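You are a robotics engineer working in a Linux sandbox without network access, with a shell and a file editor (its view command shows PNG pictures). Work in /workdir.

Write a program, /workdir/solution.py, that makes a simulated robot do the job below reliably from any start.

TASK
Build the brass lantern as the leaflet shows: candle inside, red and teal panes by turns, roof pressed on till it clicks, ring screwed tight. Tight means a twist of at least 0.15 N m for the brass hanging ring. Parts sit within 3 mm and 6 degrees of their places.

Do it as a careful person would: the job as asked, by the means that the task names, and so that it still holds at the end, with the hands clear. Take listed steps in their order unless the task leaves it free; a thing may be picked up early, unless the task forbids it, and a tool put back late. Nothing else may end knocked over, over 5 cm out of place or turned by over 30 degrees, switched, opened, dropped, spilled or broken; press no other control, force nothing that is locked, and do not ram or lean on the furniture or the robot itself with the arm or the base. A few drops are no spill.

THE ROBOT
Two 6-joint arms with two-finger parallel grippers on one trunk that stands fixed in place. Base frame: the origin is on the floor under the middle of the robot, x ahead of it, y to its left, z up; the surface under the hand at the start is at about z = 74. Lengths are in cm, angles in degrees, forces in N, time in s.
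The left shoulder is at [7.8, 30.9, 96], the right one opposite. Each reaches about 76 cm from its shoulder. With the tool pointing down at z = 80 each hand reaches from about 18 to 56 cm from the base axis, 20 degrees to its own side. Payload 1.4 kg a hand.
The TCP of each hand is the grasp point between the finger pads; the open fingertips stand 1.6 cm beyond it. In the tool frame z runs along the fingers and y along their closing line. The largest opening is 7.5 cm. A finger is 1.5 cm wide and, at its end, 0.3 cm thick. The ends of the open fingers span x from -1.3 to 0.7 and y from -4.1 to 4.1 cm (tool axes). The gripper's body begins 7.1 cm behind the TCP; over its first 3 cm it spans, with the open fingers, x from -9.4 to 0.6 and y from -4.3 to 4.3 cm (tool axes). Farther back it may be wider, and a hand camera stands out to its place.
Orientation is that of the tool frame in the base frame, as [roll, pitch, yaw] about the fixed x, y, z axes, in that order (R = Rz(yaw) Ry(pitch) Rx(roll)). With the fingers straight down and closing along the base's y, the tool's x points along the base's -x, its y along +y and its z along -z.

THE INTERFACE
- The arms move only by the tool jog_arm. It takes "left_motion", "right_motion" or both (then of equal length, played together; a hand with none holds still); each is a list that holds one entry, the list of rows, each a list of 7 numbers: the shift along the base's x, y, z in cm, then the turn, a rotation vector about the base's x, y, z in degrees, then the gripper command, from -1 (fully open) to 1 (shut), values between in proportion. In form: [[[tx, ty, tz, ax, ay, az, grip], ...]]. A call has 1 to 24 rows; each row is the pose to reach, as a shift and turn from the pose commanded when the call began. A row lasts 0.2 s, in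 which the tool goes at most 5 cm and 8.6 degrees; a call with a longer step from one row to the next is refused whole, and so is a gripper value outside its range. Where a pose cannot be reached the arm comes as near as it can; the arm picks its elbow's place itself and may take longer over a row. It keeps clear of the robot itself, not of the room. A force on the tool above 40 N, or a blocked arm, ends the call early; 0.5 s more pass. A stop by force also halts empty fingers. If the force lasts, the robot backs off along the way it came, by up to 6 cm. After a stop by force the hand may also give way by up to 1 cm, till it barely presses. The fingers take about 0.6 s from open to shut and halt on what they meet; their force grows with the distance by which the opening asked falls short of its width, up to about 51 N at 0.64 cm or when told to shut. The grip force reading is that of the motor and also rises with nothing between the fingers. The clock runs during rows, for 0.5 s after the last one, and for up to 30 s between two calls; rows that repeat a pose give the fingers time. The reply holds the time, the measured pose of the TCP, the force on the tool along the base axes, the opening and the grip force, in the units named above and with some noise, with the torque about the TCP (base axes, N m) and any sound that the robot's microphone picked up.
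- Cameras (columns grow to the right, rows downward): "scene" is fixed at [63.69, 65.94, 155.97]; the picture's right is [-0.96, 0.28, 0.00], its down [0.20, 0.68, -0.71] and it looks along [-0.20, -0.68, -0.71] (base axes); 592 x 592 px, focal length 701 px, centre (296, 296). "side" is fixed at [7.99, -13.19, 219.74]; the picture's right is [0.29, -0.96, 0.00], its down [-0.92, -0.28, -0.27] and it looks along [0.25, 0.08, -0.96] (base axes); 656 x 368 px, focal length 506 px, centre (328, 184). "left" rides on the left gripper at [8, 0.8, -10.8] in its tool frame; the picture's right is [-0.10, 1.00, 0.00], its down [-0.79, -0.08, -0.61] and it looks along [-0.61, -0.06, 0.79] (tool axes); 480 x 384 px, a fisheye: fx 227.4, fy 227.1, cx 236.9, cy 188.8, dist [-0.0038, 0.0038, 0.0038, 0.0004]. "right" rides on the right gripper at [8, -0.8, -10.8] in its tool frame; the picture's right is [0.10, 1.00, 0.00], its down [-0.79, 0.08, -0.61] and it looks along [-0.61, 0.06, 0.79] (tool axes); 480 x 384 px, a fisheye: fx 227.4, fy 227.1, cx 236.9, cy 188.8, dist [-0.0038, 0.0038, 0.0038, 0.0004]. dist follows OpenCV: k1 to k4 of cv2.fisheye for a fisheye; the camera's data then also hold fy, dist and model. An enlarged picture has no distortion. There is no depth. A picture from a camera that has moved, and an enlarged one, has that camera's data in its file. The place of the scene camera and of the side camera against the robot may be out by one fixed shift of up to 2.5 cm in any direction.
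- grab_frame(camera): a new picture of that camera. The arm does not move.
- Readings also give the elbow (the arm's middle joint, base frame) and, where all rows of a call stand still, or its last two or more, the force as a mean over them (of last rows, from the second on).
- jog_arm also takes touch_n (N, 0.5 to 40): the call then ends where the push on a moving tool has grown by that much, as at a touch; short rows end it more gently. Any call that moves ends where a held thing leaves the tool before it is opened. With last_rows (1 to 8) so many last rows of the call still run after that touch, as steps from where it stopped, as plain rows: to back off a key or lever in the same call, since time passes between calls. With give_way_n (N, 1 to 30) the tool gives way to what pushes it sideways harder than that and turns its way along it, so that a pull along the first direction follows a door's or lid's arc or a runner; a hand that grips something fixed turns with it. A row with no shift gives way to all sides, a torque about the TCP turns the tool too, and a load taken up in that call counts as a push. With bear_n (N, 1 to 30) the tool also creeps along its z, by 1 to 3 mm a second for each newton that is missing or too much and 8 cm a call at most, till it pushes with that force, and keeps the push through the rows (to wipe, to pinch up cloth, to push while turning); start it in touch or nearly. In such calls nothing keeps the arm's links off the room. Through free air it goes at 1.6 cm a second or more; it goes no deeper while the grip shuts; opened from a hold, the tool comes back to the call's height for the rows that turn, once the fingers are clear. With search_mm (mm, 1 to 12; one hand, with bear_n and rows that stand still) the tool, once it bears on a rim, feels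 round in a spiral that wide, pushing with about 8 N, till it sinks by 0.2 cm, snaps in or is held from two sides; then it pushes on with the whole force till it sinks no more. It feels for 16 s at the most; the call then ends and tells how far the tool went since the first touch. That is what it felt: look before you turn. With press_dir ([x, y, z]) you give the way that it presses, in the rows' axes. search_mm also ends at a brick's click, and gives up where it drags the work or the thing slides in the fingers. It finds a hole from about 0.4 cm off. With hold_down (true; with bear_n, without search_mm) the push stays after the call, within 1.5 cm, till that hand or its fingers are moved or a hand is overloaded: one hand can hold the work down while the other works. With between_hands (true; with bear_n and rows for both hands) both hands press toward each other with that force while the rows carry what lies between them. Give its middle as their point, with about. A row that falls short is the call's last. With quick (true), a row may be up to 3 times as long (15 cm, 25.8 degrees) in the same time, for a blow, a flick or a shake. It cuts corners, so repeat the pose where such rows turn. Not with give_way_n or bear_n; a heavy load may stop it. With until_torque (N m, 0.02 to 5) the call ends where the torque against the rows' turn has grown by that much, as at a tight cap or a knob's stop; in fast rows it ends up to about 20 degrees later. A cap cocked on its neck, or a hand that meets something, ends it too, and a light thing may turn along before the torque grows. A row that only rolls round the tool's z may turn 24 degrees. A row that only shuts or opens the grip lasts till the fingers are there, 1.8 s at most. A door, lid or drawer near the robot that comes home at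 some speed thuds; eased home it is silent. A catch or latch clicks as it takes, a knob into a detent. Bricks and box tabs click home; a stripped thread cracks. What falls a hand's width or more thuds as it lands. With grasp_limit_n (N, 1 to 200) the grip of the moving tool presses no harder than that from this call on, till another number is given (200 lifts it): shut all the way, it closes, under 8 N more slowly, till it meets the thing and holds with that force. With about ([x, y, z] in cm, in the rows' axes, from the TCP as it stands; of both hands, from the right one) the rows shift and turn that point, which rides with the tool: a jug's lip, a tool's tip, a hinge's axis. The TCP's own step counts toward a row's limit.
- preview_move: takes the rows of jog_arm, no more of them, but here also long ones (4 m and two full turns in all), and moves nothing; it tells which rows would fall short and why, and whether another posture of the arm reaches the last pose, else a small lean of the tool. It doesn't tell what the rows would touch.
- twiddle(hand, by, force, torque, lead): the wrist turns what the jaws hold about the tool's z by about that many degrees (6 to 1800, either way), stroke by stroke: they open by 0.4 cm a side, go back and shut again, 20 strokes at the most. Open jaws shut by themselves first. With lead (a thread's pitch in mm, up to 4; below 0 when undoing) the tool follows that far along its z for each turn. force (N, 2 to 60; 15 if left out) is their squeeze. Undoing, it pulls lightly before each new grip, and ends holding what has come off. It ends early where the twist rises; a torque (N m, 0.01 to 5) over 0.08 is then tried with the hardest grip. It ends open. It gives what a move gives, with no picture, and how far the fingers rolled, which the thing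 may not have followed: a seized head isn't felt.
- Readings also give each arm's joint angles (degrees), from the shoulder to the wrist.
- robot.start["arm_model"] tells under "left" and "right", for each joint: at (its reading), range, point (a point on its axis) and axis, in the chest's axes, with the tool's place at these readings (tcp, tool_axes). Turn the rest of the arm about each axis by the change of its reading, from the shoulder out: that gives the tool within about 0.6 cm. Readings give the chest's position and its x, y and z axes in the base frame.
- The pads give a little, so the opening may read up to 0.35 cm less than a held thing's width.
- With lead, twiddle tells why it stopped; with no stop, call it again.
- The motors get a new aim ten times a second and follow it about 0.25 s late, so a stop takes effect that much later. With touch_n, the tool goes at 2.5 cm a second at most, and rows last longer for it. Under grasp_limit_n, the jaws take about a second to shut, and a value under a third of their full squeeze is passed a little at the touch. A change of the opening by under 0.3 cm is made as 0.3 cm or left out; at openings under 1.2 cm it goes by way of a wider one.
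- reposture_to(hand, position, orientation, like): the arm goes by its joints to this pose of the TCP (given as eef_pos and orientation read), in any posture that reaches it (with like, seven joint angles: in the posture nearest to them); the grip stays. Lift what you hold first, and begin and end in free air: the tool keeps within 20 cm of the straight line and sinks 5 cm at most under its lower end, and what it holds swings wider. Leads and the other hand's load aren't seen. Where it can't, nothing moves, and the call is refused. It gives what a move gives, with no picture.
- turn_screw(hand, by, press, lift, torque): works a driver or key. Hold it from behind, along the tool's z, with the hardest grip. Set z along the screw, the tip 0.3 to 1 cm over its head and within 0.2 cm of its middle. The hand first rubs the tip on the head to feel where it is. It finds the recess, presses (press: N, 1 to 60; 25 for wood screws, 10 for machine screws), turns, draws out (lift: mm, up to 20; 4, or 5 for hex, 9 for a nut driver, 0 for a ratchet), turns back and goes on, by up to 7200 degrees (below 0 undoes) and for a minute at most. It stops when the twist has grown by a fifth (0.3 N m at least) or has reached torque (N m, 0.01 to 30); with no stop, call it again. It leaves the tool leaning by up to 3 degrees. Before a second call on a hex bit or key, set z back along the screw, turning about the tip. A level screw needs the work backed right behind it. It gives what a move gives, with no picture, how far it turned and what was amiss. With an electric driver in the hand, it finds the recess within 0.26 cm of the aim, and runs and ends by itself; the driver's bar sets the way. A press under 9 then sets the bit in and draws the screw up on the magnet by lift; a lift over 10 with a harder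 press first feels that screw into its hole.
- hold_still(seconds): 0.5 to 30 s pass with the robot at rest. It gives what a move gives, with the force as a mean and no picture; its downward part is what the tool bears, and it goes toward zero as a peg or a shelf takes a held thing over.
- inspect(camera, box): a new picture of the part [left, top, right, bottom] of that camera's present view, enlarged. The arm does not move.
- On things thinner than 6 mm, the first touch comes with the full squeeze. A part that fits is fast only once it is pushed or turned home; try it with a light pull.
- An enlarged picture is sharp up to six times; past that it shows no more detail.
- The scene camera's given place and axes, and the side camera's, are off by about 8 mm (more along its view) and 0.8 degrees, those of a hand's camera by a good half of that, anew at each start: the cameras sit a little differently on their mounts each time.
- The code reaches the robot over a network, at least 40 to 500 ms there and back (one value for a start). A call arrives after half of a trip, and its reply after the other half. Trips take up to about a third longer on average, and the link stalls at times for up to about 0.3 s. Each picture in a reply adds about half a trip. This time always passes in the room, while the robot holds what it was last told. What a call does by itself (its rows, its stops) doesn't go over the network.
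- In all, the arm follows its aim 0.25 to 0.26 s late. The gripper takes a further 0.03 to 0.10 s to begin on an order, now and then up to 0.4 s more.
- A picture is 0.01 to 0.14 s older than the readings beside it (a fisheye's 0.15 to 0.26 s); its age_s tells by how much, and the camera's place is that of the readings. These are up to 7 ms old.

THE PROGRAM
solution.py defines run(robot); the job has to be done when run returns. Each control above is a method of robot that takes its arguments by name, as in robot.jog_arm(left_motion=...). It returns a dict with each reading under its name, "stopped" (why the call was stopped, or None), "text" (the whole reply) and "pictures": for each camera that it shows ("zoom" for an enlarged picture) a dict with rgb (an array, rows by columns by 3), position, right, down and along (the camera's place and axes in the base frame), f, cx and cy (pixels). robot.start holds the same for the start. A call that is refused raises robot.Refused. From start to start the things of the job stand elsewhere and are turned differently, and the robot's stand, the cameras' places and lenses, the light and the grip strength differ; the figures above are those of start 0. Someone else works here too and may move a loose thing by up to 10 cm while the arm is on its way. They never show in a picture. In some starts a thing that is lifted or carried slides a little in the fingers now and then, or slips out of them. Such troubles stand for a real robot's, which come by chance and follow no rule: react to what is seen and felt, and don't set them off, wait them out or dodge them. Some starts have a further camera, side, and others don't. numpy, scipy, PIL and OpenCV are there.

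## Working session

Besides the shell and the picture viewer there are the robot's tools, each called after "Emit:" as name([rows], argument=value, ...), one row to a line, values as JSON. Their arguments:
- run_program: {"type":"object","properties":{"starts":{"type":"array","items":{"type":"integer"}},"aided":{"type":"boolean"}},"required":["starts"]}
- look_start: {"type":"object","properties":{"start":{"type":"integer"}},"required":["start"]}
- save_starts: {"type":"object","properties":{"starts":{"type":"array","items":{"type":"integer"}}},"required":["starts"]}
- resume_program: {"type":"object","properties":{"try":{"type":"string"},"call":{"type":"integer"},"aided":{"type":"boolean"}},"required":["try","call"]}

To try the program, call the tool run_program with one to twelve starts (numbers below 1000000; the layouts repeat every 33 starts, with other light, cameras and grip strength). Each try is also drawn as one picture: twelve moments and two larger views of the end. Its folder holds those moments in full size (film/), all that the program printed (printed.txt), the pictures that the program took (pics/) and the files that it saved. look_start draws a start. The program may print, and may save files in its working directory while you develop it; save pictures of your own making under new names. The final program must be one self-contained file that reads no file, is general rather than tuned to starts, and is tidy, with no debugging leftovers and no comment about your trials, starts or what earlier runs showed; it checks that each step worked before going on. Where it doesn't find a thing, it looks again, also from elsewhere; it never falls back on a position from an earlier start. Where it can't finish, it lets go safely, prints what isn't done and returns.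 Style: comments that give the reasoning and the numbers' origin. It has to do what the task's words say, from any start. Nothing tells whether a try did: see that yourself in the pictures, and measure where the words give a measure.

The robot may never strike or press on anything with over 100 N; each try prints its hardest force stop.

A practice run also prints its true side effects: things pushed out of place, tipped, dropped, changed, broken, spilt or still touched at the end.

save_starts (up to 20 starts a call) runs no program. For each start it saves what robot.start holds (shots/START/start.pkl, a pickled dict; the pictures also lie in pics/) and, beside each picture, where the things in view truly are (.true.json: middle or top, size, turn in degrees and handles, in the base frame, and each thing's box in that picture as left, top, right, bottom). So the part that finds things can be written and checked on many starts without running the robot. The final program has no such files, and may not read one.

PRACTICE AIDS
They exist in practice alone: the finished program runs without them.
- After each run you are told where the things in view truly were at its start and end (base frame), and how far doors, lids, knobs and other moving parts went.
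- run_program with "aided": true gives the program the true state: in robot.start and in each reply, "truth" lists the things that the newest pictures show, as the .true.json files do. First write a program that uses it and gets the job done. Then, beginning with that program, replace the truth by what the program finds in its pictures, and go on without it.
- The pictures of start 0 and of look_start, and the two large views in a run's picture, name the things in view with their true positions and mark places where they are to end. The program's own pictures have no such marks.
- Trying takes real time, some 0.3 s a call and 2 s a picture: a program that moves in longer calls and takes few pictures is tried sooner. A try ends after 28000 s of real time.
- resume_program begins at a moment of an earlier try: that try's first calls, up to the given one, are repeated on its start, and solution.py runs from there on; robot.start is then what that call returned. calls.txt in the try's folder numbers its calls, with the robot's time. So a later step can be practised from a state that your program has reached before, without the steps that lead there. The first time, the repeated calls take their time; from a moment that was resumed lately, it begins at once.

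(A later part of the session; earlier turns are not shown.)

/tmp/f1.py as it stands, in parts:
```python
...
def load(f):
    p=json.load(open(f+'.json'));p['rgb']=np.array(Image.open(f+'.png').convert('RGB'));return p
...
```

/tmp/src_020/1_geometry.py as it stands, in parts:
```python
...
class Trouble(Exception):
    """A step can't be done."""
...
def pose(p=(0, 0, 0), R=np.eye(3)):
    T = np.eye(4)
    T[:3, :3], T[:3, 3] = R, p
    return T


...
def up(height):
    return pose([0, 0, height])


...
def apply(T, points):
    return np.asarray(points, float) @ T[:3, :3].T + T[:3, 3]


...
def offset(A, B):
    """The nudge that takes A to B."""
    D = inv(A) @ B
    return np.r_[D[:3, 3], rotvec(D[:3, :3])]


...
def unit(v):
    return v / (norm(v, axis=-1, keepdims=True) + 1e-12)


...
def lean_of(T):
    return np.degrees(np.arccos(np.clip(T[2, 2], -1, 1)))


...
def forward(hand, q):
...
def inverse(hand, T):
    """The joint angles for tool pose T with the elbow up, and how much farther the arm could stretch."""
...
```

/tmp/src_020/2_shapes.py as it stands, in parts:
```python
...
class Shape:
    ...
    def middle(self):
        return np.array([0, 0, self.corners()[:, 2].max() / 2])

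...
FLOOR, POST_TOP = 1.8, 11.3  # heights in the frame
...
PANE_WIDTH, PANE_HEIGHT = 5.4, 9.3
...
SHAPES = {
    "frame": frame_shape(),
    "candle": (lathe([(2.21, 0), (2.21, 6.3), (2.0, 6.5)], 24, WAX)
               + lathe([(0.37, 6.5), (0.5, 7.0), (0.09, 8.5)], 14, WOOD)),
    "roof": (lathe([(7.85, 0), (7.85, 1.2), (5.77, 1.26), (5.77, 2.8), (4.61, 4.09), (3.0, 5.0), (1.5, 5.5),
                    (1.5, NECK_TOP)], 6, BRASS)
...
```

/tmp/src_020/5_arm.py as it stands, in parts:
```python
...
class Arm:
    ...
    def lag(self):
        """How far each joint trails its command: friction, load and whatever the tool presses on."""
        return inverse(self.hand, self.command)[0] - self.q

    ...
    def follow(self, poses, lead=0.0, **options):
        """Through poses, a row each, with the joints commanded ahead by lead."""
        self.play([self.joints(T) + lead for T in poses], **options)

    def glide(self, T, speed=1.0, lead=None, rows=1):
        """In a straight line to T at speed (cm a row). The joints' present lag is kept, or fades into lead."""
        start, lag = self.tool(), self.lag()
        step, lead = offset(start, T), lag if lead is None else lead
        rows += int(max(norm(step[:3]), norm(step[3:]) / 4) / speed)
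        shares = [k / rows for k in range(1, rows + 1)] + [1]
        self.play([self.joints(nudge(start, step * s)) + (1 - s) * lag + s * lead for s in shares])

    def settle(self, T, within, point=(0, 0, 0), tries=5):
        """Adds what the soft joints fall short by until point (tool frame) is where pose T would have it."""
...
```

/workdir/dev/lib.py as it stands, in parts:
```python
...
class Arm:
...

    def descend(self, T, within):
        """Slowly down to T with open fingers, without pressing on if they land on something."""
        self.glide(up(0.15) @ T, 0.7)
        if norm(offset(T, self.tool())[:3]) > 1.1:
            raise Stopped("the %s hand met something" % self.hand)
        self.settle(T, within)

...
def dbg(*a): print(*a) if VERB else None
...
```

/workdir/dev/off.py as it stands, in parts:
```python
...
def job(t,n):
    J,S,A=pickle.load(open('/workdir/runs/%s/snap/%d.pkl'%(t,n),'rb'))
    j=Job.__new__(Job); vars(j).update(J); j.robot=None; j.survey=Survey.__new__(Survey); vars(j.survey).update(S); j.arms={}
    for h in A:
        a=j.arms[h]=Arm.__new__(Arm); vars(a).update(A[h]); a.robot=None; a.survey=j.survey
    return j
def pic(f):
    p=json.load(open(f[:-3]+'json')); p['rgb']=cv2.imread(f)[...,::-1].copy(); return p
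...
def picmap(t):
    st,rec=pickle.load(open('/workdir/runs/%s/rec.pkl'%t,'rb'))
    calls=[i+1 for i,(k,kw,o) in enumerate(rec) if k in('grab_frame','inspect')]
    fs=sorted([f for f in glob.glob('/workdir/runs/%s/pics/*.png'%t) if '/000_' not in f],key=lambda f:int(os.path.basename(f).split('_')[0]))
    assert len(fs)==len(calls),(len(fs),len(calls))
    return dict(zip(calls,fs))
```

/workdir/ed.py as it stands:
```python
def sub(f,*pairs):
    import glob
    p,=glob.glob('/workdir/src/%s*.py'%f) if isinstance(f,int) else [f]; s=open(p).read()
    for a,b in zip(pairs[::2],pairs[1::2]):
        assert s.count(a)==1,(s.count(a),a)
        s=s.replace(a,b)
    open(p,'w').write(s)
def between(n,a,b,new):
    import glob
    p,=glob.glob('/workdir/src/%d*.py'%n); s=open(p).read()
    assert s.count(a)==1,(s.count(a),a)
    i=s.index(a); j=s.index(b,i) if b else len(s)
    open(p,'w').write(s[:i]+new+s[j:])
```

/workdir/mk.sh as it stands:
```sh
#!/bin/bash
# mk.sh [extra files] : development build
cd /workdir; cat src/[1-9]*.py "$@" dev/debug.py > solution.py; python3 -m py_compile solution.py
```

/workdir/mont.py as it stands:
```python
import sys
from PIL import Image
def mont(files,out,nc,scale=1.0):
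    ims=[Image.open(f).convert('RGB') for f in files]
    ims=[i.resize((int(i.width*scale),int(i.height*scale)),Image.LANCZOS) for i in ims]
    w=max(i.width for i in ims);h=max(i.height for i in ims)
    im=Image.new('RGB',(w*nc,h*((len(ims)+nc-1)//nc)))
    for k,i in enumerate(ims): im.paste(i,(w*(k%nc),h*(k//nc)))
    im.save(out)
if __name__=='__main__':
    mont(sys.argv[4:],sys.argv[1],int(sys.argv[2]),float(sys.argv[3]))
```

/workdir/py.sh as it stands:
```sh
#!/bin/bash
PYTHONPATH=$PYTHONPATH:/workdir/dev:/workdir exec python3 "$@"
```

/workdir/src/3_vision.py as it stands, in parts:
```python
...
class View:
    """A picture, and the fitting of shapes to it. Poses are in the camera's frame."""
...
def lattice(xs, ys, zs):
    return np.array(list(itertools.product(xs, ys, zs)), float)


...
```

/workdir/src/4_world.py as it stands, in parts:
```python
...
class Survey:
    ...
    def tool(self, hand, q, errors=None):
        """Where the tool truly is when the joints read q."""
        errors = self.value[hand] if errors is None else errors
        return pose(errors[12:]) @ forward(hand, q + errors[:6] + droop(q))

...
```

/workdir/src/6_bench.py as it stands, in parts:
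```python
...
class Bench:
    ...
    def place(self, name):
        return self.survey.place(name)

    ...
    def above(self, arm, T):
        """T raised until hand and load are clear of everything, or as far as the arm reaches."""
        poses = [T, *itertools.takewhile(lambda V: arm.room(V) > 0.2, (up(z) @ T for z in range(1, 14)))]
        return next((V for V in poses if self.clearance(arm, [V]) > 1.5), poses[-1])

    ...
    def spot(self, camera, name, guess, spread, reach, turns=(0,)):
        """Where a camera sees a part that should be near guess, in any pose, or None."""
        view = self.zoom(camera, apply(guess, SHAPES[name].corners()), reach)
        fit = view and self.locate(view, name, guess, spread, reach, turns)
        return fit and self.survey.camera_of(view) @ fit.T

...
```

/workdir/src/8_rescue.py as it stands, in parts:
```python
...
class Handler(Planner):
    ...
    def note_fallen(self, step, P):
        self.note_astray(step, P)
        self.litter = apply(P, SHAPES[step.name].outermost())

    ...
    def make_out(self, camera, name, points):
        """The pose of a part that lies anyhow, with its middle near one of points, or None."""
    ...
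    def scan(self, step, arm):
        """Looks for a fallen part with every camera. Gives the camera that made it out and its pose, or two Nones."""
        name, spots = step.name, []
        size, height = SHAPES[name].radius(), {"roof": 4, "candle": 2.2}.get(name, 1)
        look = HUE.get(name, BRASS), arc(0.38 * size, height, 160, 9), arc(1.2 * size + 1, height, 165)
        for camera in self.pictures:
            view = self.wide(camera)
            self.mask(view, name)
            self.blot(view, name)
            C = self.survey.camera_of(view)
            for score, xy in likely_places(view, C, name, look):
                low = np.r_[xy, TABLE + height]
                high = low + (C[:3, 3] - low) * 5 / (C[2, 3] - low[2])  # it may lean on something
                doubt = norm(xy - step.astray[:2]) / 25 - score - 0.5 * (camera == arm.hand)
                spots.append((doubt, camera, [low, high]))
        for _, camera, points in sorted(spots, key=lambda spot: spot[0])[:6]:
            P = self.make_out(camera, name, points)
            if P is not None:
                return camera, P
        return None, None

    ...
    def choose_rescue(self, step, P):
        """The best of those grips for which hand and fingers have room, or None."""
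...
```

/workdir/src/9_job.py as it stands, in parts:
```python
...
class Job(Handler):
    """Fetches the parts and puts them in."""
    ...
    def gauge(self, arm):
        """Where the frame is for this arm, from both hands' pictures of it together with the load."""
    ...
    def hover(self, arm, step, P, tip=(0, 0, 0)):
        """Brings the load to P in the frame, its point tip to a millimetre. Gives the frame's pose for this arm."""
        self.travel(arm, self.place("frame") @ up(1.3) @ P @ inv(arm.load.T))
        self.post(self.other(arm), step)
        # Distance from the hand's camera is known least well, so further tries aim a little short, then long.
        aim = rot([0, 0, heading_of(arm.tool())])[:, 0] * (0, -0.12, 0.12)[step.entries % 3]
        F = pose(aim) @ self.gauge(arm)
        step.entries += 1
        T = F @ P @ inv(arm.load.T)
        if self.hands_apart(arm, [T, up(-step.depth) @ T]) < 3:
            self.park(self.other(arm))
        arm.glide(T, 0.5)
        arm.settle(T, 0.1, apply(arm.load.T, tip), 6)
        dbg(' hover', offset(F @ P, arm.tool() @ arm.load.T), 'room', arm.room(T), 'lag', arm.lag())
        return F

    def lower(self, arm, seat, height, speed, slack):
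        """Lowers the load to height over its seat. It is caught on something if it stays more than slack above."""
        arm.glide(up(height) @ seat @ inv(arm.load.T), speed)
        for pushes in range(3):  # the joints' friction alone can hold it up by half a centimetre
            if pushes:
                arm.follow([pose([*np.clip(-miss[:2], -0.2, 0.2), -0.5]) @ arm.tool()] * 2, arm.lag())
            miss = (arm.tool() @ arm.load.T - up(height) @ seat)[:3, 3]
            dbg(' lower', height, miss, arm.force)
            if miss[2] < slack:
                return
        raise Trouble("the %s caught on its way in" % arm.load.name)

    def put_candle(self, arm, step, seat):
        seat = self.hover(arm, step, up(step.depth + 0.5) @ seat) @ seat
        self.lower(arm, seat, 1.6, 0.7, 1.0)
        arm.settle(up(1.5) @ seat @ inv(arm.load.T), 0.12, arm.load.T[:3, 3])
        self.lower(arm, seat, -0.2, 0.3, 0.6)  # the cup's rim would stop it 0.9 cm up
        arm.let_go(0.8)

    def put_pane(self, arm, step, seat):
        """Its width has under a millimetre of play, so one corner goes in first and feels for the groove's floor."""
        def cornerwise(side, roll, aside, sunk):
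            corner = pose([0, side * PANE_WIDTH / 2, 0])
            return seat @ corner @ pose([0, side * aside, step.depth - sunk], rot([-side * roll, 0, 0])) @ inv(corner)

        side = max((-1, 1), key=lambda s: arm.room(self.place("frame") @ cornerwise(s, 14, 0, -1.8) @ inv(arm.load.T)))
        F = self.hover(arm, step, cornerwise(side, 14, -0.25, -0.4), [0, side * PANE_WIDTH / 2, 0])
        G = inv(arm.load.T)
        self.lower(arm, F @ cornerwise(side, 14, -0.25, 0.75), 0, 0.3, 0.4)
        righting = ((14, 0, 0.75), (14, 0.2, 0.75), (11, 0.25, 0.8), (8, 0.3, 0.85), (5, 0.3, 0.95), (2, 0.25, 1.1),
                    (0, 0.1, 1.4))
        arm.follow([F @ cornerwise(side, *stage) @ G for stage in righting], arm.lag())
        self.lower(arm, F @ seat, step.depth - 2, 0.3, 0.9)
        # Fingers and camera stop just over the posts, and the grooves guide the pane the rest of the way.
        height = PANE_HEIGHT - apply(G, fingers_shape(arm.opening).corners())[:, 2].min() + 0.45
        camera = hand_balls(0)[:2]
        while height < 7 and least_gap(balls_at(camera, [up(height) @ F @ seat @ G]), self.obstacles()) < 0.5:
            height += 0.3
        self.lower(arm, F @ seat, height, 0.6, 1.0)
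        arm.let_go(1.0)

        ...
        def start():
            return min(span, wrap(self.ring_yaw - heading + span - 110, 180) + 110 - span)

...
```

```bash
cd /workdir && cat > /tmp/t6.py <<'EOF'
import pickle,glob,re,sys,numpy as np
np.set_printoptions(precision=2,suppress=True,linewidth=220,sign=' ',floatmode='fixed')
exec(open('/workdir/src/1_geometry.py').read())
def st(d,n):
    A=pickle.load(open('/workdir/runs/%s/snap/%d.pkl'%(d,n),'rb'))[2]['left']
    return inverse('left',A['command'])[0],A['q'],A['load']
for d,a,b in (('021_start48',227,236),('021_start38',230,238)):
    print(d)
    for n in range(a+1,b+1):
        c0,q0,_=st(d,n-1); c,q,L=st(d,n)
        tip=lambda q:(forward('left',q)@L.T)[:3,3]
        print(n,'dc',(c-c0)[:5],'dq',(q-q0)[:5],'lag',(c-q)[:5],'dtip',tip(q)-tip(q0))
st_,rec=pickle.load(open('/workdir/runs/021_start48/rec.pkl','rb'))
print(rec[230][2]['text']); print(rec[226][0],rec[226][2].keys())
EOF
./py.sh /tmp/t6.py
```

```text
021_start48
228 dc [-0.02  0.52  2.87 -4.05 -0.69] dq [-0.10  0.72  2.44 -3.62 -0.53] lag [ 0.20  0.14  0.15 -0.68 -0.45] dtip [ 0.30 -0.13 -1.38]
229 dc [ 0.06 -0.16  0.34 -0.35 -0.13] dq [ 0.02  0.02  0.70 -0.57 -0.43] lag [ 0.24 -0.04 -0.21 -0.46 -0.15] dtip [-0.23 -0.12 -0.30]
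230 dc [ 0.04 -0.18 -0.22  0.11  0.22] dq [ 0.07  0.01 -0.06 -0.18  0.11] lag [ 0.22 -0.22 -0.36 -0.17 -0.05] dtip [ 0.10 -0.08  0.06]
231 dc [-0.01 -0.18 -0.17  0.26  0.13] dq [ 0.02 -0.02 -0.00  0.01  0.01] lag [ 0.19 -0.39 -0.53  0.07  0.07] dtip [-0.01 -0.01  0.01]
232 dc [-0.03 -0.17 -0.17  0.25  0.12] dq [ 0.00 -0.17 -0.05  0.09  0.11] lag [ 0.16 -0.39 -0.65  0.23  0.08] dtip [-0.00 -0.02  0.15]
233 dc [-0.03 -0.04 -0.13  0.17  0.03] dq [ 0.02 -0.02 -0.23  0.15  0.02] lag [ 0.11 -0.41 -0.55  0.25  0.09] dtip [ 0.05 -0.03  0.13]
234 dc [-0.04 -0.02  0.06  0.05  0.02] dq [-0.00 -0.03 -0.20  0.37  0.23] lag [ 0.07 -0.40 -0.29 -0.06 -0.12] dtip [ 0.00  0.12  0.05]
235 dc [-0.05  0.54  2.21 -2.78 -0.21] dq [-0.11  0.07  1.44 -2.32 -0.40] lag [ 0.13  0.06  0.48 -0.52  0.07] dtip [ 0.27 -0.14 -0.47]
236 dc [-0.06 -0.26  1.52 -1.24 -0.03] dq [-0.04 -0.23  1.54 -2.31  0.09] lag [ 0.12  0.03  0.46  0.54 -0.05] dtip [ 0.29 -0.06 -0.33]
021_start38
231 dc [ 0.16  1.09  1.96 -3.52 -0.58] dq [ 0.10  1.42  0.89 -2.43 -0.60] lag [-0.00 -0.02  0.97 -1.44 -0.47] dtip [ 0.21 -0.50 -1.09]
232 dc [ 0.05 -0.26  0.85 -0.87  0.01] dq [ 0.07 -0.07  1.69 -1.74  0.04] lag [-0.02 -0.21  0.13 -0.57 -0.50] dtip [-0.14  0.03 -0.67]
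233 dc [-0.01 -0.20 -0.50  0.52 -0.02] dq [-0.02 -0.04 -0.09  0.22 -0.01] lag [-0.02 -0.38 -0.28 -0.27 -0.51] dtip [-0.04  0.04  0.04]
234 dc [ 0.01 -0.18 -0.43  0.34 -0.01] dq [-0.03 -0.03 -0.26 -0.04 -0.15] lag [ 0.02 -0.53 -0.46  0.11 -0.36] dtip [ 0.12 -0.13  0.20]
235 dc [ 0.03 -0.16 -0.23  0.37  0.11] dq [-0.03 -0.19 -0.04  0.14 -0.01] lag [ 0.08 -0.50 -0.65  0.34 -0.23] dtip [ 0.00  0.02  0.14]
236 dc [ 0.06  0.61  1.66 -2.18  0.15] dq [ 0.06  0.25  0.64 -1.40  0.05] lag [ 0.08 -0.14  0.37 -0.44 -0.13] dtip [ 0.22 -0.17 -0.33]
237 dc [-0.09 -0.29  1.56 -1.24 -0.05] dq [-0.03 -0.16  0.97 -1.80 -0.09] lag [ 0.03 -0.28  0.96  0.12 -0.08] dtip [ 0.29 -0.19 -0.14]
238 dc [-0.09 -0.28  1.54 -1.24 -0.05] dq [-0.08 -0.02  1.60 -1.95 -0.04] lag [ 0.02 -0.54  0.91  0.83 -0.10] dtip [ 0.04  0.04 -0.60]
time_s: 295.8
left_eef_pos: [45.55, 6.02, 94.97]
left_orientation: [-162.5, 36.6, 158.3]
left_force: [0.9, 0.7, -1.7]
left_ft_torque: [-0.02, -0.03, 0.01]
left_opening: 5.3
left_finger_force: 28.2
left_joint angles: [25.5, 18.8, 0.0, 96.0, 27.8, 74.8, 3.2]
left_elbow: [15.5, 25.48, 121.0]
right_eef_pos: [48.17, -17.45, 104.22]
right_orientation: [-173.6, 49.2, -91.6]
right_force: [-0.6, 0.1, 0.6]
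right_ft_torque: [0.01, -0.04, 0.02]
right_opening: 5.13
right_finger_force: 0.0
right_joint angles: [4.2, 25.9, 0.0, 64.8, 73.1, 42.5, -74.1]
right_elbow: [19.49, -28.99, 119.7]
left joints allow a turn about the tool's z of: [120.0, -110.0]
chest position: [0.0, -0.01, 96.01]
chest axes: [[1.0, 0.0, 0.0], [0.0, 1.0, 0.0], [0.0, 0.0, 1.0]]
inspect dict_keys(['stopped', 'text', '4.30 times; it has an f, cx and cy of its own', 'pictures'])
```

```bash
cd /workdir && cat > /tmp/t7.py <<'EOF'
import pickle,glob,re,sys,numpy as np
np.set_printoptions(precision=2,suppress=True,linewidth=220,sign=' ',floatmode='fixed')
exec(open('/workdir/src/1_geometry.py').read())
def rp(o,h): return pose(o[h+'_eef_pos'],Rotation.from_euler('xyz',o[h+'_orientation'],degrees=True).as_matrix())
def cp(p): return pose(p['position'],Rotation.from_matrix(np.c_[p['right'],p['down'],p['along']]).as_matrix())
D=[];X=[];Y=[]
for d in sorted(glob.glob('/workdir/runs/021_start*')+glob.glob('/workdir/runs/018_start*')):
    s,rec=pickle.load(open(d+'/rec.pkl','rb'))
    M=inv(rp(s,'left'))@cp(s['pictures']['left'])
    def st(n):
        A=pickle.load(open('%s/snap/%d.pkl'%(d,n),'rb'))[2]['left']
        return inverse('left',A['command'])[0],A['q'],A['load']
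    for i,((k,kw,o),(k2,kw2,o2)) in enumerate(zip(rec,rec[1:])):
        if k=='jog_arm' and 'left_motion' in kw and k2=='inspect' and kw2['camera']=='left':
            D.append(inverse('left',cp(o2['pictures']['zoom'])@inv(M))[0]-inverse('left',rp(o,'left'))[0])
    L=open(d+'/log.txt').read().split('\n'); pane=False
    for l in L:
        if '=====' in l: pane='pane' in l
        m=re.match(r'\[(\d+)',l)
        if not pane or not m: continue
        n=int(m[1])
        if 'gauge' in l or 'locate' in l: g=n
        if ' hover' in l:
            S=[st(k) for k in range(g,n+1)]
            for (c00,q00,_),(c0,q0,_),(c,q,_) in zip(S,S[1:],S[2:]):
                X.append(np.r_[(c-c0)[1:4],(c0-q0)[1:4],(q0-q00)[1:4],1]); Y.append((q-q0)[1:4])
D=np.array(D); print(len(D),'creep rms',np.sqrt((D**2).mean(0)),'max',abs(D).max(0)); print(np.corrcoef(D.T)[1:4,1:4])
X=np.array(X);Y=np.array(Y); B=np.linalg.lstsq(X,Y,rcond=None)[0]; print(len(X)); print(B.T); r=Y-X@B; print(r.std(0),Y.std(0)); print(np.corrcoef(r.T))
EOF
./py.sh /tmp/t7.py
```

```text
569 creep rms [ 0.05  0.07  0.11  0.09  0.08  0.06] max [ 0.16  0.26  0.44  0.32  0.30  0.20]
[[ 1.00 -0.81  0.49]
 [-0.81  1.00 -0.81]
 [ 0.49 -0.81  1.00]]
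282
[[ 0.34 -0.01 -0.01  0.19 -0.02  0.01 -0.01  0.02  0.01  0.04]
 [-0.07  1.05  0.32  0.08  0.47  0.04  0.01 -0.02 -0.03  0.07]
 [ 0.08 -0.06  0.66 -0.02 -0.15  0.32 -0.02  0.08  0.07  0.05]]
[ 0.10  0.23  0.22] [ 0.14  0.47  0.42]
[[ 1.00 -0.44  0.35]
 [-0.44  1.00 -0.83]
 [ 0.35 -0.83  1.00]]
```

```bash
cd /workdir && ./py.sh mont.py /tmp/m.png 3 0.6 runs/021_start38/fit/0247.jpg runs/021_start38/fit/0324.jpg runs/021_start38/fit/0356.jpg runs/021_start48/fit/0253.jpg runs/021_start48/fit/0322.jpg runs/021_start48/fit/0334.jpg
```

```text
(no output)
```

View /tmp/m.png

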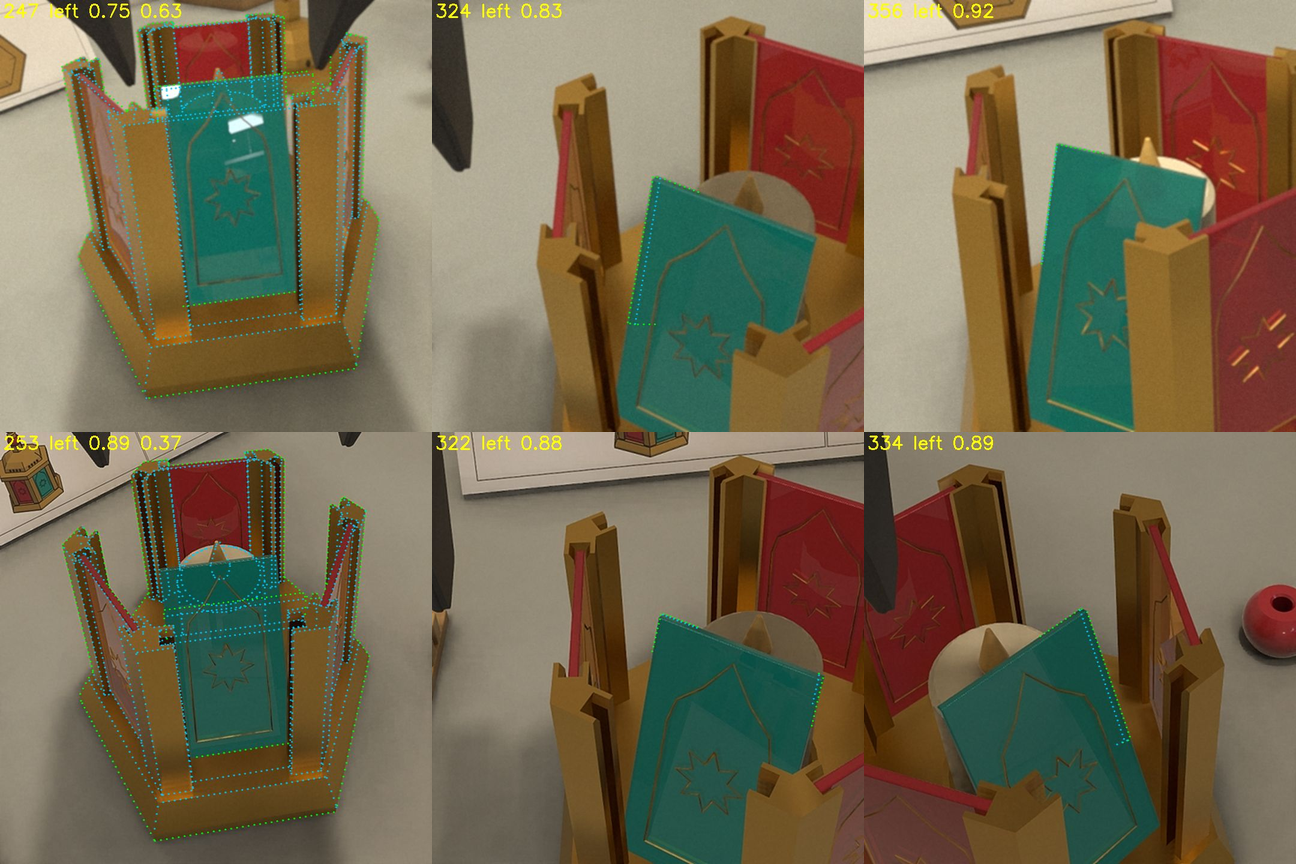

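```bash
cd /workdir && cp -r src /tmp/src_021 && cat > /tmp/e.py <<'EOF'
from ed import *
sub(5,
'''    def descend(self, T, within):
''','''    def ease_down(self, T, point):
        """Down to T, with point (tool frame) within a millimetre of its line.

        When the arm turns from rising to sinking, friction lets its joints start one after another, which throws
        the tool aside by up to 3 mm. So it gets on its line early, and rather stays a little low than rises again.
        """
        self.glide(up(0.8) @ T, 0.5)
        self.glide(up(0.15) @ T, 0.3)
        for _ in range(7):
            miss = apply(self.tool(), point) - apply(T, point)
            if norm(miss[:2]) < 0.09 and abs(miss[2]) < 0.25 and norm(offset(T, self.tool())[3:]) < 0.8:
                return
            self.settle(up(np.clip(miss[2], -0.15, 0)) @ T, 0, tries=1)

    def descend(self, T, within):
''')
sub(9,
'''up(1.3) @ P @ inv(arm.load.T))''','''up(1.4) @ P @ inv(arm.load.T))''',
'''        arm.glide(T, 0.5)
        arm.settle(T, 0.1, apply(arm.load.T, tip), 6)
''','''        arm.ease_down(T, apply(arm.load.T, tip))
''',
'''        self.lower(arm, F @ cornerwise(side, 14, -0.25, 0.75), 0, 0.3, 0.4)
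''','''        self.lower(arm, F @ cornerwise(side, 14, -0.25, 0.75), 0, 0.3, 0.4)
        check_corners(F, [side])
''',
'''        self.lower(arm, F @ seat, step.depth - 2, 0.3, 0.9)
''','''        self.lower(arm, F @ seat, step.depth - 2, 0.3, 0.9)
        F = self.gauge(arm)
        check_corners(F, [-1, 1])
        G = inv(arm.load.T)
''',
'''        side = max((-1, 1), key=lambda s''','''        def check_corners(F, sides):
            """A corner that has gone down beside its post is 0.65 cm or more off the middle of the groove."""
            corners = apply(inv(F @ seat) @ arm.tool() @ arm.load.T, lattice([0], sides, [0]) * PANE_WIDTH / 2)
            dbg(' corners', corners[:, 0])
            if np.abs(corners[:, 0]).max() > 0.38:
                raise Trouble("the %s missed its groove" % step.name)

        side = max((-1, 1), key=lambda s''')
between(9,'    def lower(','    def put_candle','''    def lower(self, arm, seat, height, speed, slack):
        """Lowers the load to height over its seat. It is caught on something if it stays more than slack above."""
        def miss():
            return (arm.tool() @ arm.load.T - up(height) @ seat)[:3, 3]

        arm.glide(up(height) @ seat @ inv(arm.load.T), speed)
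        dbg(' lower', height, miss(), arm.force)
        # The joints' friction alone can hold it up by half a centimetre. It is centred before it is pushed on.
        for push in (0, 0, 0.5, 0.5):
            if miss()[2] > slack and (push or norm(miss()[:2]) > 0.16):
                arm.follow([pose([*np.clip(-miss()[:2], -0.25, 0.25), -push]) @ arm.tool()] * 2, arm.lag())
                dbg(' lower', height, miss(), arm.force, push)
        if miss()[2] > slack:
            raise Trouble("the %s caught on its way in" % arm.load.name)

''')
sub(8,
'''        for _, camera, points in sorted(spots, key=lambda spot: spot[0])[:6]:
''','''        # Let go over the frame, it may lean on the candle or lie on the posts.
        aside = apply(inv(self.place("frame")), step.astray) * [1, 1, 0]
        points = apply(self.place("frame"), [3.5 * unit(aside) + [0, 0, 6.5], aside / 3 + [0, 0, POST_TOP + 1]])
        spots += [(-np.inf, arm.hand, points)] * int(norm(aside) < 10)
        for _, camera, points in sorted(spots, key=lambda spot: spot[0])[:6]:
''')
EOF
./py.sh /tmp/e.py; cat > /tmp/t8.py <<'EOF'
from off import *
import time
lib.VERB=1
for t,n,ns in (('021_start38',256,307),('021_start48',253,304),('021_start48',322,304),('021_start48',334,304),('021_start38',324,307)):
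    j=job(t,n); pm=picmap(t); p=pic(pm[n]); step=j.todo[0]
    if step.placed: j.contents['frame'].pop(); step.placed=False
    step.astray=apply(j.place('frame')@step.seat,SHAPES[step.name].middle())
    j.zoom=lambda c,pts,m: View('left',p,j.white['left'])
    aside = apply(inv(j.place("frame")), step.astray) * [1, 1, 0]
    points = apply(j.place("frame"), [3.5 * unit(aside) + [0, 0, 6.5], aside / 3 + [0, 0, POST_TOP + 1]])
    t0=time.time(); P=j.make_out('left',step.name,points); print(time.time()-t0)
    if P is not None:
        j.note_fallen(step,P); w=j.choose_rescue(step,P)
        print('way',w and (w.arm.hand,w.cost,w.direct,w.lift,180-lean_of(inv(w.P)@w.T),180-lean_of(w.T)))
EOF
./py.sh /tmp/t8.py
```

```text
   make_out left teal pane [0.73 0.72 0.72 0.72 0.68 0.65 0.64 0.64] 4 0.91345454823762 0.6956521739130435 -1.7922338014589059 [41.27 -0.69 80.15] 22.588675561291083 None
8.473296642303467
way ('left', np.float64(0.15729703635484005), np.True_, np.float64(0.0), np.float64(32.0), np.float64(9.411665959725099))
   make_out left teal pane [0.76 0.76 0.76 0.76 0.76 0.76 0.76 0.76] 5 0.9152755779825273 0.7536231884057971 -1.7241489679837372 [47.01  3.45 80.13] 21.077453944805036 None
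8.96878457069397
way ('left', np.float64(0.37654916947292993), np.True_, np.float64(0.0), np.float64(36.0), np.float64(14.927715545118247))
   make_out left teal pane [0.79 0.79 0.79 0.77 0.6  0.57 0.57 0.56] 13 0.8976067547964144 0.6602953953084275 -1.2330474015983413 [47.36  3.18 79.81] 162.6267258060887 None
11.13801646232605
way ('left', np.float64(0.4107237227374141), np.True_, np.float64(0.0), np.float64(32.0), np.float64(14.895291279967495))
   make_out left teal pane [0.77 0.63 0.62 0.62 0.62 0.6  0.59 0.59] 0 0.9154434870381322 0.6919060052219321 -1.5659215842425454 [46.9   3.14 79.95] 21.5590949940759 None
11.719524145126343
way ('left', np.float64(0.7450820311583028), np.True_, np.float64(0.0), np.float64(44.0), np.float64(22.440912850861366))
   make_out left teal pane [0.79 0.79 0.78 0.78 0.55 0.55 0.55 0.55] 14 0.9066708785395061 0.6577815993121239 -1.1465298567220117 [41.82 -0.88 79.72] 18.545341981712177 None
9.933833837509155
way ('left', np.float64(0.3996173924173976), np.True_, np.float64(0.0), np.float64(28.0), np.float64(9.95558165378631))
```

```bash
cd /workdir && cat > dev/inside.py <<'EOF'

_pp=Job.put_pane; _hv=Job.hover
def _put(s,arm,step,seat):
    k=int(abs(s.robot.start['left_eef_pos'][0]+s.robot.start['pictures']['scene']['position'][0])*100)%6
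    i=9-len(s.todo)
    if i==k and not step.entries:
        dbg('DROP inside',i); seat=step.seat@pose([-1.3,0,0])@inv(step.seat)@seat
    s.wrong=(i==(k+3)%6 and not step.entries)*(0.7 if k%2 else -0.45)
    return _pp(s,arm,step,seat)
def _hover(s,arm,step,P,tip=(0,0,0)):
    w=getattr(s,'wrong',0); s.wrong=0
    if not w: return _hv(s,arm,step,P,tip)
    dbg('DROP wrong',w); D=step.seat@pose([w,0,0])@inv(step.seat)
    return _hv(s,arm,step,D@P,tip)@D
Job.put_pane=_put; Job.hover=_hover
EOF
./mk.sh dev/inside.py
```

```text
(no output)
```

Emit:
run_program(starts=[38,48,36,44,49,50], aided=true)

```text
start 38: the program ran to its end; ended at 1035 s after 741 calls; force stops 0; side effects: none; picture: runs/022_start38/film.png
truly, at the start (base frame, cm): brass lantern frame middle [45.6, -3.9, 79.6], turned 106.0 degrees; short battery candle middle [38.1, -26.9, 78.3], turned -80.0 degrees; red glass pane middle [38.5, 27.9, 79.4], turned -60.0 degrees; teal glass pane middle [47.2, 32.9, 79.4], turned -60.0 degrees; red glass pane middle [42.5, 21.0, 79.4], turned -60.0 degrees; teal glass pane middle [51.2, 26.0, 79.4], turned -60.0 degrees; red glass pane middle [46.6, 14.1, 79.4], turned -60.0 degrees; teal glass pane middle [55.2, 19.1, 79.4], turned -60.0 degrees; red glass bead middle [43.2, -34.2, 75.2], turned 127.0 degrees; brass lantern roof middle [57.1, -25.7, 79.3], turned 75.0 degrees; brass hanging ring middle [40.5, -40.5, 76.6], turned -75.0 degrees; pane rack middle [46.9, 23.5, 75.1], turned -60.0 degrees; fox lid middle [38.0, 82.0, 75.8], turned -84.0 degrees
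truly, at the end (base frame, cm): brass lantern frame middle [43.7, -2.6, 79.6], turned 98.0 degrees; short battery candle middle [43.8, -2.6, 80.1], turned -83.0 degrees; red glass pane middle [41.5, -8.0, 80.4], turned 159.0 degrees; teal glass pane middle [47.3, -7.1, 80.4], turned -142.0 degrees; red glass pane middle [40.0, 1.8, 80.4], turned -142.0 degrees; teal glass pane middle [37.9, -3.6, 80.4], turned -82.0 degrees; red glass pane middle [49.4, -1.8, 80.4], turned -81.0 degrees; teal glass pane middle [45.8, 2.8, 80.4], turned 159.0 degrees; red glass bead middle [43.7, -2.7, 93.3], turned -148.0 degrees; brass lantern roof middle [43.7, -2.6, 89.9], turned 98.0 degrees; brass hanging ring middle [43.7, -2.6, 97.1], turned -79.0 degrees; pane rack middle [46.8, 23.5, 75.1], turned -60.0 degrees
Trying again: the red pane isn't seen in its seat
Trying again: the red pane isn't seen in its seat
Trying again: the red pane isn't where it was
Trying again: the red pane isn't where it was
Trying again: the right hand met something
Trying again: the teal pane missed its groove
Trying again: the teal pane caught on its way in
The lantern is built.

start 48: the program ran to its end; ended at 994 s after 713 calls; force stops 0; side effects: none; picture: runs/022_start48/film.png
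truly, at the start (base frame, cm): brass lantern frame middle [56.8, -7.7, 79.6], turned -152.0 degrees; short battery candle middle [36.8, -15.9, 78.3], turned 82.0 degrees; red glass pane middle [48.1, 35.3, 79.4], turned -91.0 degrees; teal glass pane middle [58.1, 35.2, 79.4], turned -91.0 degrees; red glass pane middle [48.0, 27.3, 79.4], turned -91.0 degrees; teal glass pane middle [58.0, 27.2, 79.4], turned -91.0 degrees; red glass pane middle [47.9, 19.3, 79.4], turned -91.0 degrees; teal glass pane middle [57.9, 19.2, 79.4], turned -91.0 degrees; red glass bead middle [41.8, -8.9, 75.2], turned -162.0 degrees; brass lantern roof middle [52.5, -36.9, 79.3], turned -131.0 degrees; brass hanging ring middle [36.3, -39.0, 76.6], turned 6.0 degrees; pane rack middle [53.0, 27.2, 75.1], turned -91.0 degrees
truly, at the end (base frame, cm): brass lantern frame middle [49.4, 2.8, 79.6], turned -130.0 degrees; short battery candle middle [49.4, 2.7, 80.1], turned 71.0 degrees; red glass pane middle [53.8, -0.9, 80.4], turned -130.0 degrees; teal glass pane middle [54.8, 4.8, 80.4], turned -70.0 degrees; red glass pane middle [43.9, 0.9, 80.4], turned -70.0 degrees; teal glass pane middle [48.3, -2.9, 80.4], turned 170.0 degrees; red glass pane middle [50.3, 8.5, 80.4], turned 170.0 degrees; teal glass pane middle [45.0, 6.6, 80.4], turned -131.0 degrees; red glass bead middle [49.4, 2.7, 93.3], turned -172.0 degrees; brass lantern roof middle [49.4, 2.8, 89.9], turned -70.0 degrees; brass hanging ring middle [49.4, 2.8, 97.1], turned 37.0 degrees; pane rack middle [52.9, 27.2, 75.1], turned -91.0 degrees
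Trying again: the frame isn't where it was
Trying again: the red pane isn't seen in its seat
Trying again: the red pane isn't seen in its seat
Trying again: the teal pane missed its groove
Trying again: the frame isn't where it was
The lantern is built.

start 36: the program ran to its end; ended at 739 s after 455 calls; force stops 0; side effects: none; picture: runs/022_start36/film.png
truly, at the start (base frame, cm): brass lantern frame middle [58.7, 2.6, 79.6], turned 70.0 degrees; short battery candle middle [40.1, -14.4, 78.3], turned -14.0 degrees; red glass pane middle [36.2, 37.6, 79.4], turned -86.0 degrees; teal glass pane middle [46.2, 38.4, 79.4], turned -86.0 degrees; red glass pane middle [36.9, 29.6, 79.4], turned -86.0 degrees; teal glass pane middle [46.8, 30.4, 79.4], turned -86.0 degrees; red glass pane middle [37.5, 21.6, 79.4], turned -86.0 degrees; teal glass pane middle [47.4, 22.4, 79.4], turned -86.0 degrees; red glass bead middle [35.4, -23.5, 75.2], turned 148.0 degrees; brass lantern roof middle [57.8, -22.7, 79.3], turned 50.0 degrees; brass hanging ring middle [38.1, -46.7, 76.6], turned 71.0 degrees; pane rack middle [41.8, 30.0, 75.1], turned -86.0 degrees
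truly, at the end (base frame, cm): brass lantern frame middle [48.4, 3.4, 79.6], turned 58.0 degrees; short battery candle middle [48.3, 3.4, 80.1], turned -13.0 degrees; red glass pane middle [48.1, -2.3, 80.4], turned 178.0 degrees; teal glass pane middle [52.1, 1.0, 80.4], turned -122.0 degrees; red glass pane middle [43.4, 6.4, 80.4], turned -122.0 degrees; teal glass pane middle [43.2, 0.7, 80.4], turned -63.0 degrees; red glass pane middle [53.4, 6.2, 80.4], turned -62.0 degrees; teal glass pane middle [48.5, 9.2, 80.4], turned 178.0 degrees; red glass bead middle [35.4, -23.5, 75.2], turned 148.0 degrees; brass lantern roof middle [57.8, -22.7, 79.3], turned 50.0 degrees; brass hanging ring middle [38.1, -46.7, 76.6], turned 71.0 degrees; pane rack middle [41.8, 30.0, 75.1], turned -86.0 degrees
Trying again: the red pane missed its groove
Trying again: the teal pane isn't seen in its seat
Trying again: the teal pane isn't seen in its seat
Trying again: the teal pane lies where it can't be gripped
Trying again: the teal pane lies where it can't be gripped
Trying again: the teal pane lies where it can't be gripped
Trying again: the teal pane lies where it can't be gripped
Giving up: the teal pane lies where it can't be gripped
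Not done: teal pane, roof, bead, ring

start 44: the program ran to its end; ended at 771 s after 486 calls; force stops 0; side effects: none; picture: runs/022_start44/film.png
truly, at the start (base frame, cm): brass lantern frame middle [45.8, 4.1, 79.6], turned 8.0 degrees; short battery candle middle [33.2, -12.4, 78.3], turned 144.0 degrees; red glass pane middle [51.0, 37.2, 79.4], turned -65.0 degrees; teal glass pane middle [60.1, 41.4, 79.4], turned -65.0 degrees; red glass pane middle [54.3, 29.9, 79.4], turned -65.0 degrees; teal glass pane middle [63.4, 34.1, 79.4], turned -65.0 degrees; red glass pane middle [57.6, 22.6, 79.4], turned -65.0 degrees; teal glass pane middle [66.7, 26.8, 79.4], turned -65.0 degrees; red glass bead middle [57.9, -43.5, 75.2], turned 32.0 degrees; brass lantern roof middle [50.0, -19.7, 79.3], turned 56.0 degrees; brass hanging ring middle [47.0, -34.3, 76.6], turned 142.0 degrees; pane rack middle [58.8, 32.0, 75.1], turned -65.0 degrees
truly, at the end (base frame, cm): brass lantern frame middle [45.9, 3.9, 79.6], turned -3.0 degrees; short battery candle middle [46.0, 3.9, 80.1], turned 141.0 degrees; red glass pane middle [45.7, -1.9, 80.4], turned 176.0 degrees; teal glass pane middle [48.6, 2.3, 80.3], turned -123.0 degrees; red glass pane middle [41.1, 7.0, 80.4], turned -123.0 degrees; teal glass pane middle [40.7, 1.4, 80.4], turned -63.0 degrees; red glass pane middle [51.1, 6.6, 80.4], turned -63.0 degrees; teal glass pane middle [46.2, 9.7, 80.4], turned 177.0 degrees; red glass bead middle [57.9, -43.5, 75.2], turned 32.0 degrees; brass lantern roof middle [50.0, -19.7, 79.3], turned 56.0 degrees; brass hanging ring middle [47.0, -34.3, 76.6], turned 142.0 degrees; pane rack middle [58.8, 32.0, 75.1], turned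 -65.0 degrees
Trying again: the red pane missed its groove
Trying again: the teal pane isn't seen in its seat
Trying again: the teal pane isn't seen in its seat
Trying again: the teal pane lies where it can't be gripped
Trying again: the teal pane lies where it can't be gripped
Trying again: the teal pane lies where it can't be gripped
Trying again: the teal pane lies where it can't be gripped
Giving up: the teal pane lies where it can't be gripped
Not done: teal pane, roof, bead, ring

start 49: the program ran to its end; ended at 856 s after 624 calls; force stops 0; side effects: none; picture: runs/022_start49/film.png
truly, at the start (base frame, cm): brass lantern frame middle [43.3, -7.3, 79.6], turned -60.0 degrees; short battery candle middle [40.1, -31.6, 78.3], turned 162.0 degrees; red glass pane middle [56.0, 29.3, 79.4], turned -103.0 degrees; teal glass pane middle [65.7, 27.0, 79.4], turned -103.0 degrees; red glass pane middle [54.2, 21.5, 79.4], turned -103.0 degrees; teal glass pane middle [63.9, 19.2, 79.4], turned -103.0 degrees; red glass pane middle [52.4, 13.7, 79.4], turned -103.0 degrees; teal glass pane middle [62.2, 11.4, 79.4], turned -103.0 degrees; red glass bead middle [38.8, -25.2, 75.2], turned -168.0 degrees; brass lantern roof middle [56.8, -36.0, 79.3], turned 64.0 degrees; brass hanging ring middle [65.4, -54.1, 76.6], turned 145.0 degrees; fox lid middle [43.0, 77.0, 75.8], turned -84.0 degrees
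truly, at the end (base frame, cm): brass lantern frame middle [41.0, -4.9, 79.6], turned -87.0 degrees; short battery candle middle [41.1, -4.9, 80.1], turned 166.0 degrees; red glass pane middle [44.2, -9.7, 80.4], turned -147.0 degrees; teal glass pane middle [46.8, -4.4, 80.4], turned -87.0 degrees; red glass pane middle [35.2, -5.1, 80.4], turned -86.0 degrees; teal glass pane middle [38.5, -10.1, 80.4], turned 153.0 degrees; red glass pane middle [43.6, 0.4, 80.4], turned 153.0 degrees; teal glass pane middle [37.8, 0.0, 80.4], turned -147.0 degrees; red glass bead middle [41.1, -4.9, 93.3], turned -161.0 degrees; brass lantern roof middle [41.0, -4.9, 89.9], turned 94.0 degrees; brass hanging ring middle [41.0, -4.9, 97.1], turned -169.0 degrees; pane rack middle [59.0, 20.4, 75.1], turned -103.0 degrees
Trying again: the red pane caught on its way in
Trying again: the teal pane isn't seen in its seat
Trying again: the teal pane isn't seen in its seat
The lantern is built.

start 50: the program ran to its end; ended at 971 s after 627 calls; force stops 0; side effects: none; picture: runs/022_start50/film.png
truly, at the start (base frame, cm): brass lantern frame middle [41.8, 9.9, 79.6], turned -89.0 degrees; short battery candle middle [29.0, -18.1, 78.3], turned 120.0 degrees; red glass pane middle [33.0, 45.1, 79.4], turned -95.0 degrees; teal glass pane middle [43.0, 44.2, 79.4], turned -95.0 degrees; red glass pane middle [32.3, 37.1, 79.4], turned -95.0 degrees; teal glass pane middle [42.2, 36.2, 79.4], turned -95.0 degrees; red glass pane middle [31.5, 29.2, 79.4], turned -95.0 degrees; teal glass pane middle [41.5, 28.2, 79.4], turned -95.0 degrees; red glass bead middle [23.9, 8.8, 75.2], turned -21.0 degrees; brass lantern roof middle [41.3, -14.5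, 79.3], turned -91.0 degrees; brass hanging ring middle [46.8, -30.1, 76.6], turned -48.0 degrees; pane rack middle [37.2, 36.7, 75.1], turned -95.0 degrees
truly, at the end (base frame, cm): brass lantern frame middle [40.9, 9.7, 79.6], turned -63.0 degrees; short battery candle middle [41.0, 9.7, 80.1], turned 101.0 degrees; red glass pane middle [45.8, 6.6, 80.4], turned -123.0 degrees; teal glass pane middle [46.1, 12.3, 80.4], turned -62.0 degrees; red glass pane middle [35.7, 7.1, 80.4], turned -63.0 degrees; teal glass pane middle [40.6, 3.9, 80.4], turned 178.0 degrees; red glass pane middle [41.1, 15.4, 80.4], turned 178.0 degrees; teal glass pane middle [36.0, 12.7, 80.4], turned -123.0 degrees; red glass bead middle [40.9, 9.6, 93.3], turned -57.0 degrees; brass lantern roof middle [40.9, 9.7, 89.9], turned -62.0 degrees; brass hanging ring middle [40.9, 9.7, 97.1], turned -56.0 degrees; pane rack middle [37.2, 36.7, 75.1], turned -95.0 degrees
Trying again: the red pane isn't seen in its seat
Trying again: the red pane isn't seen in its seat
Trying again: the teal pane missed its groove
The lantern is built.
```

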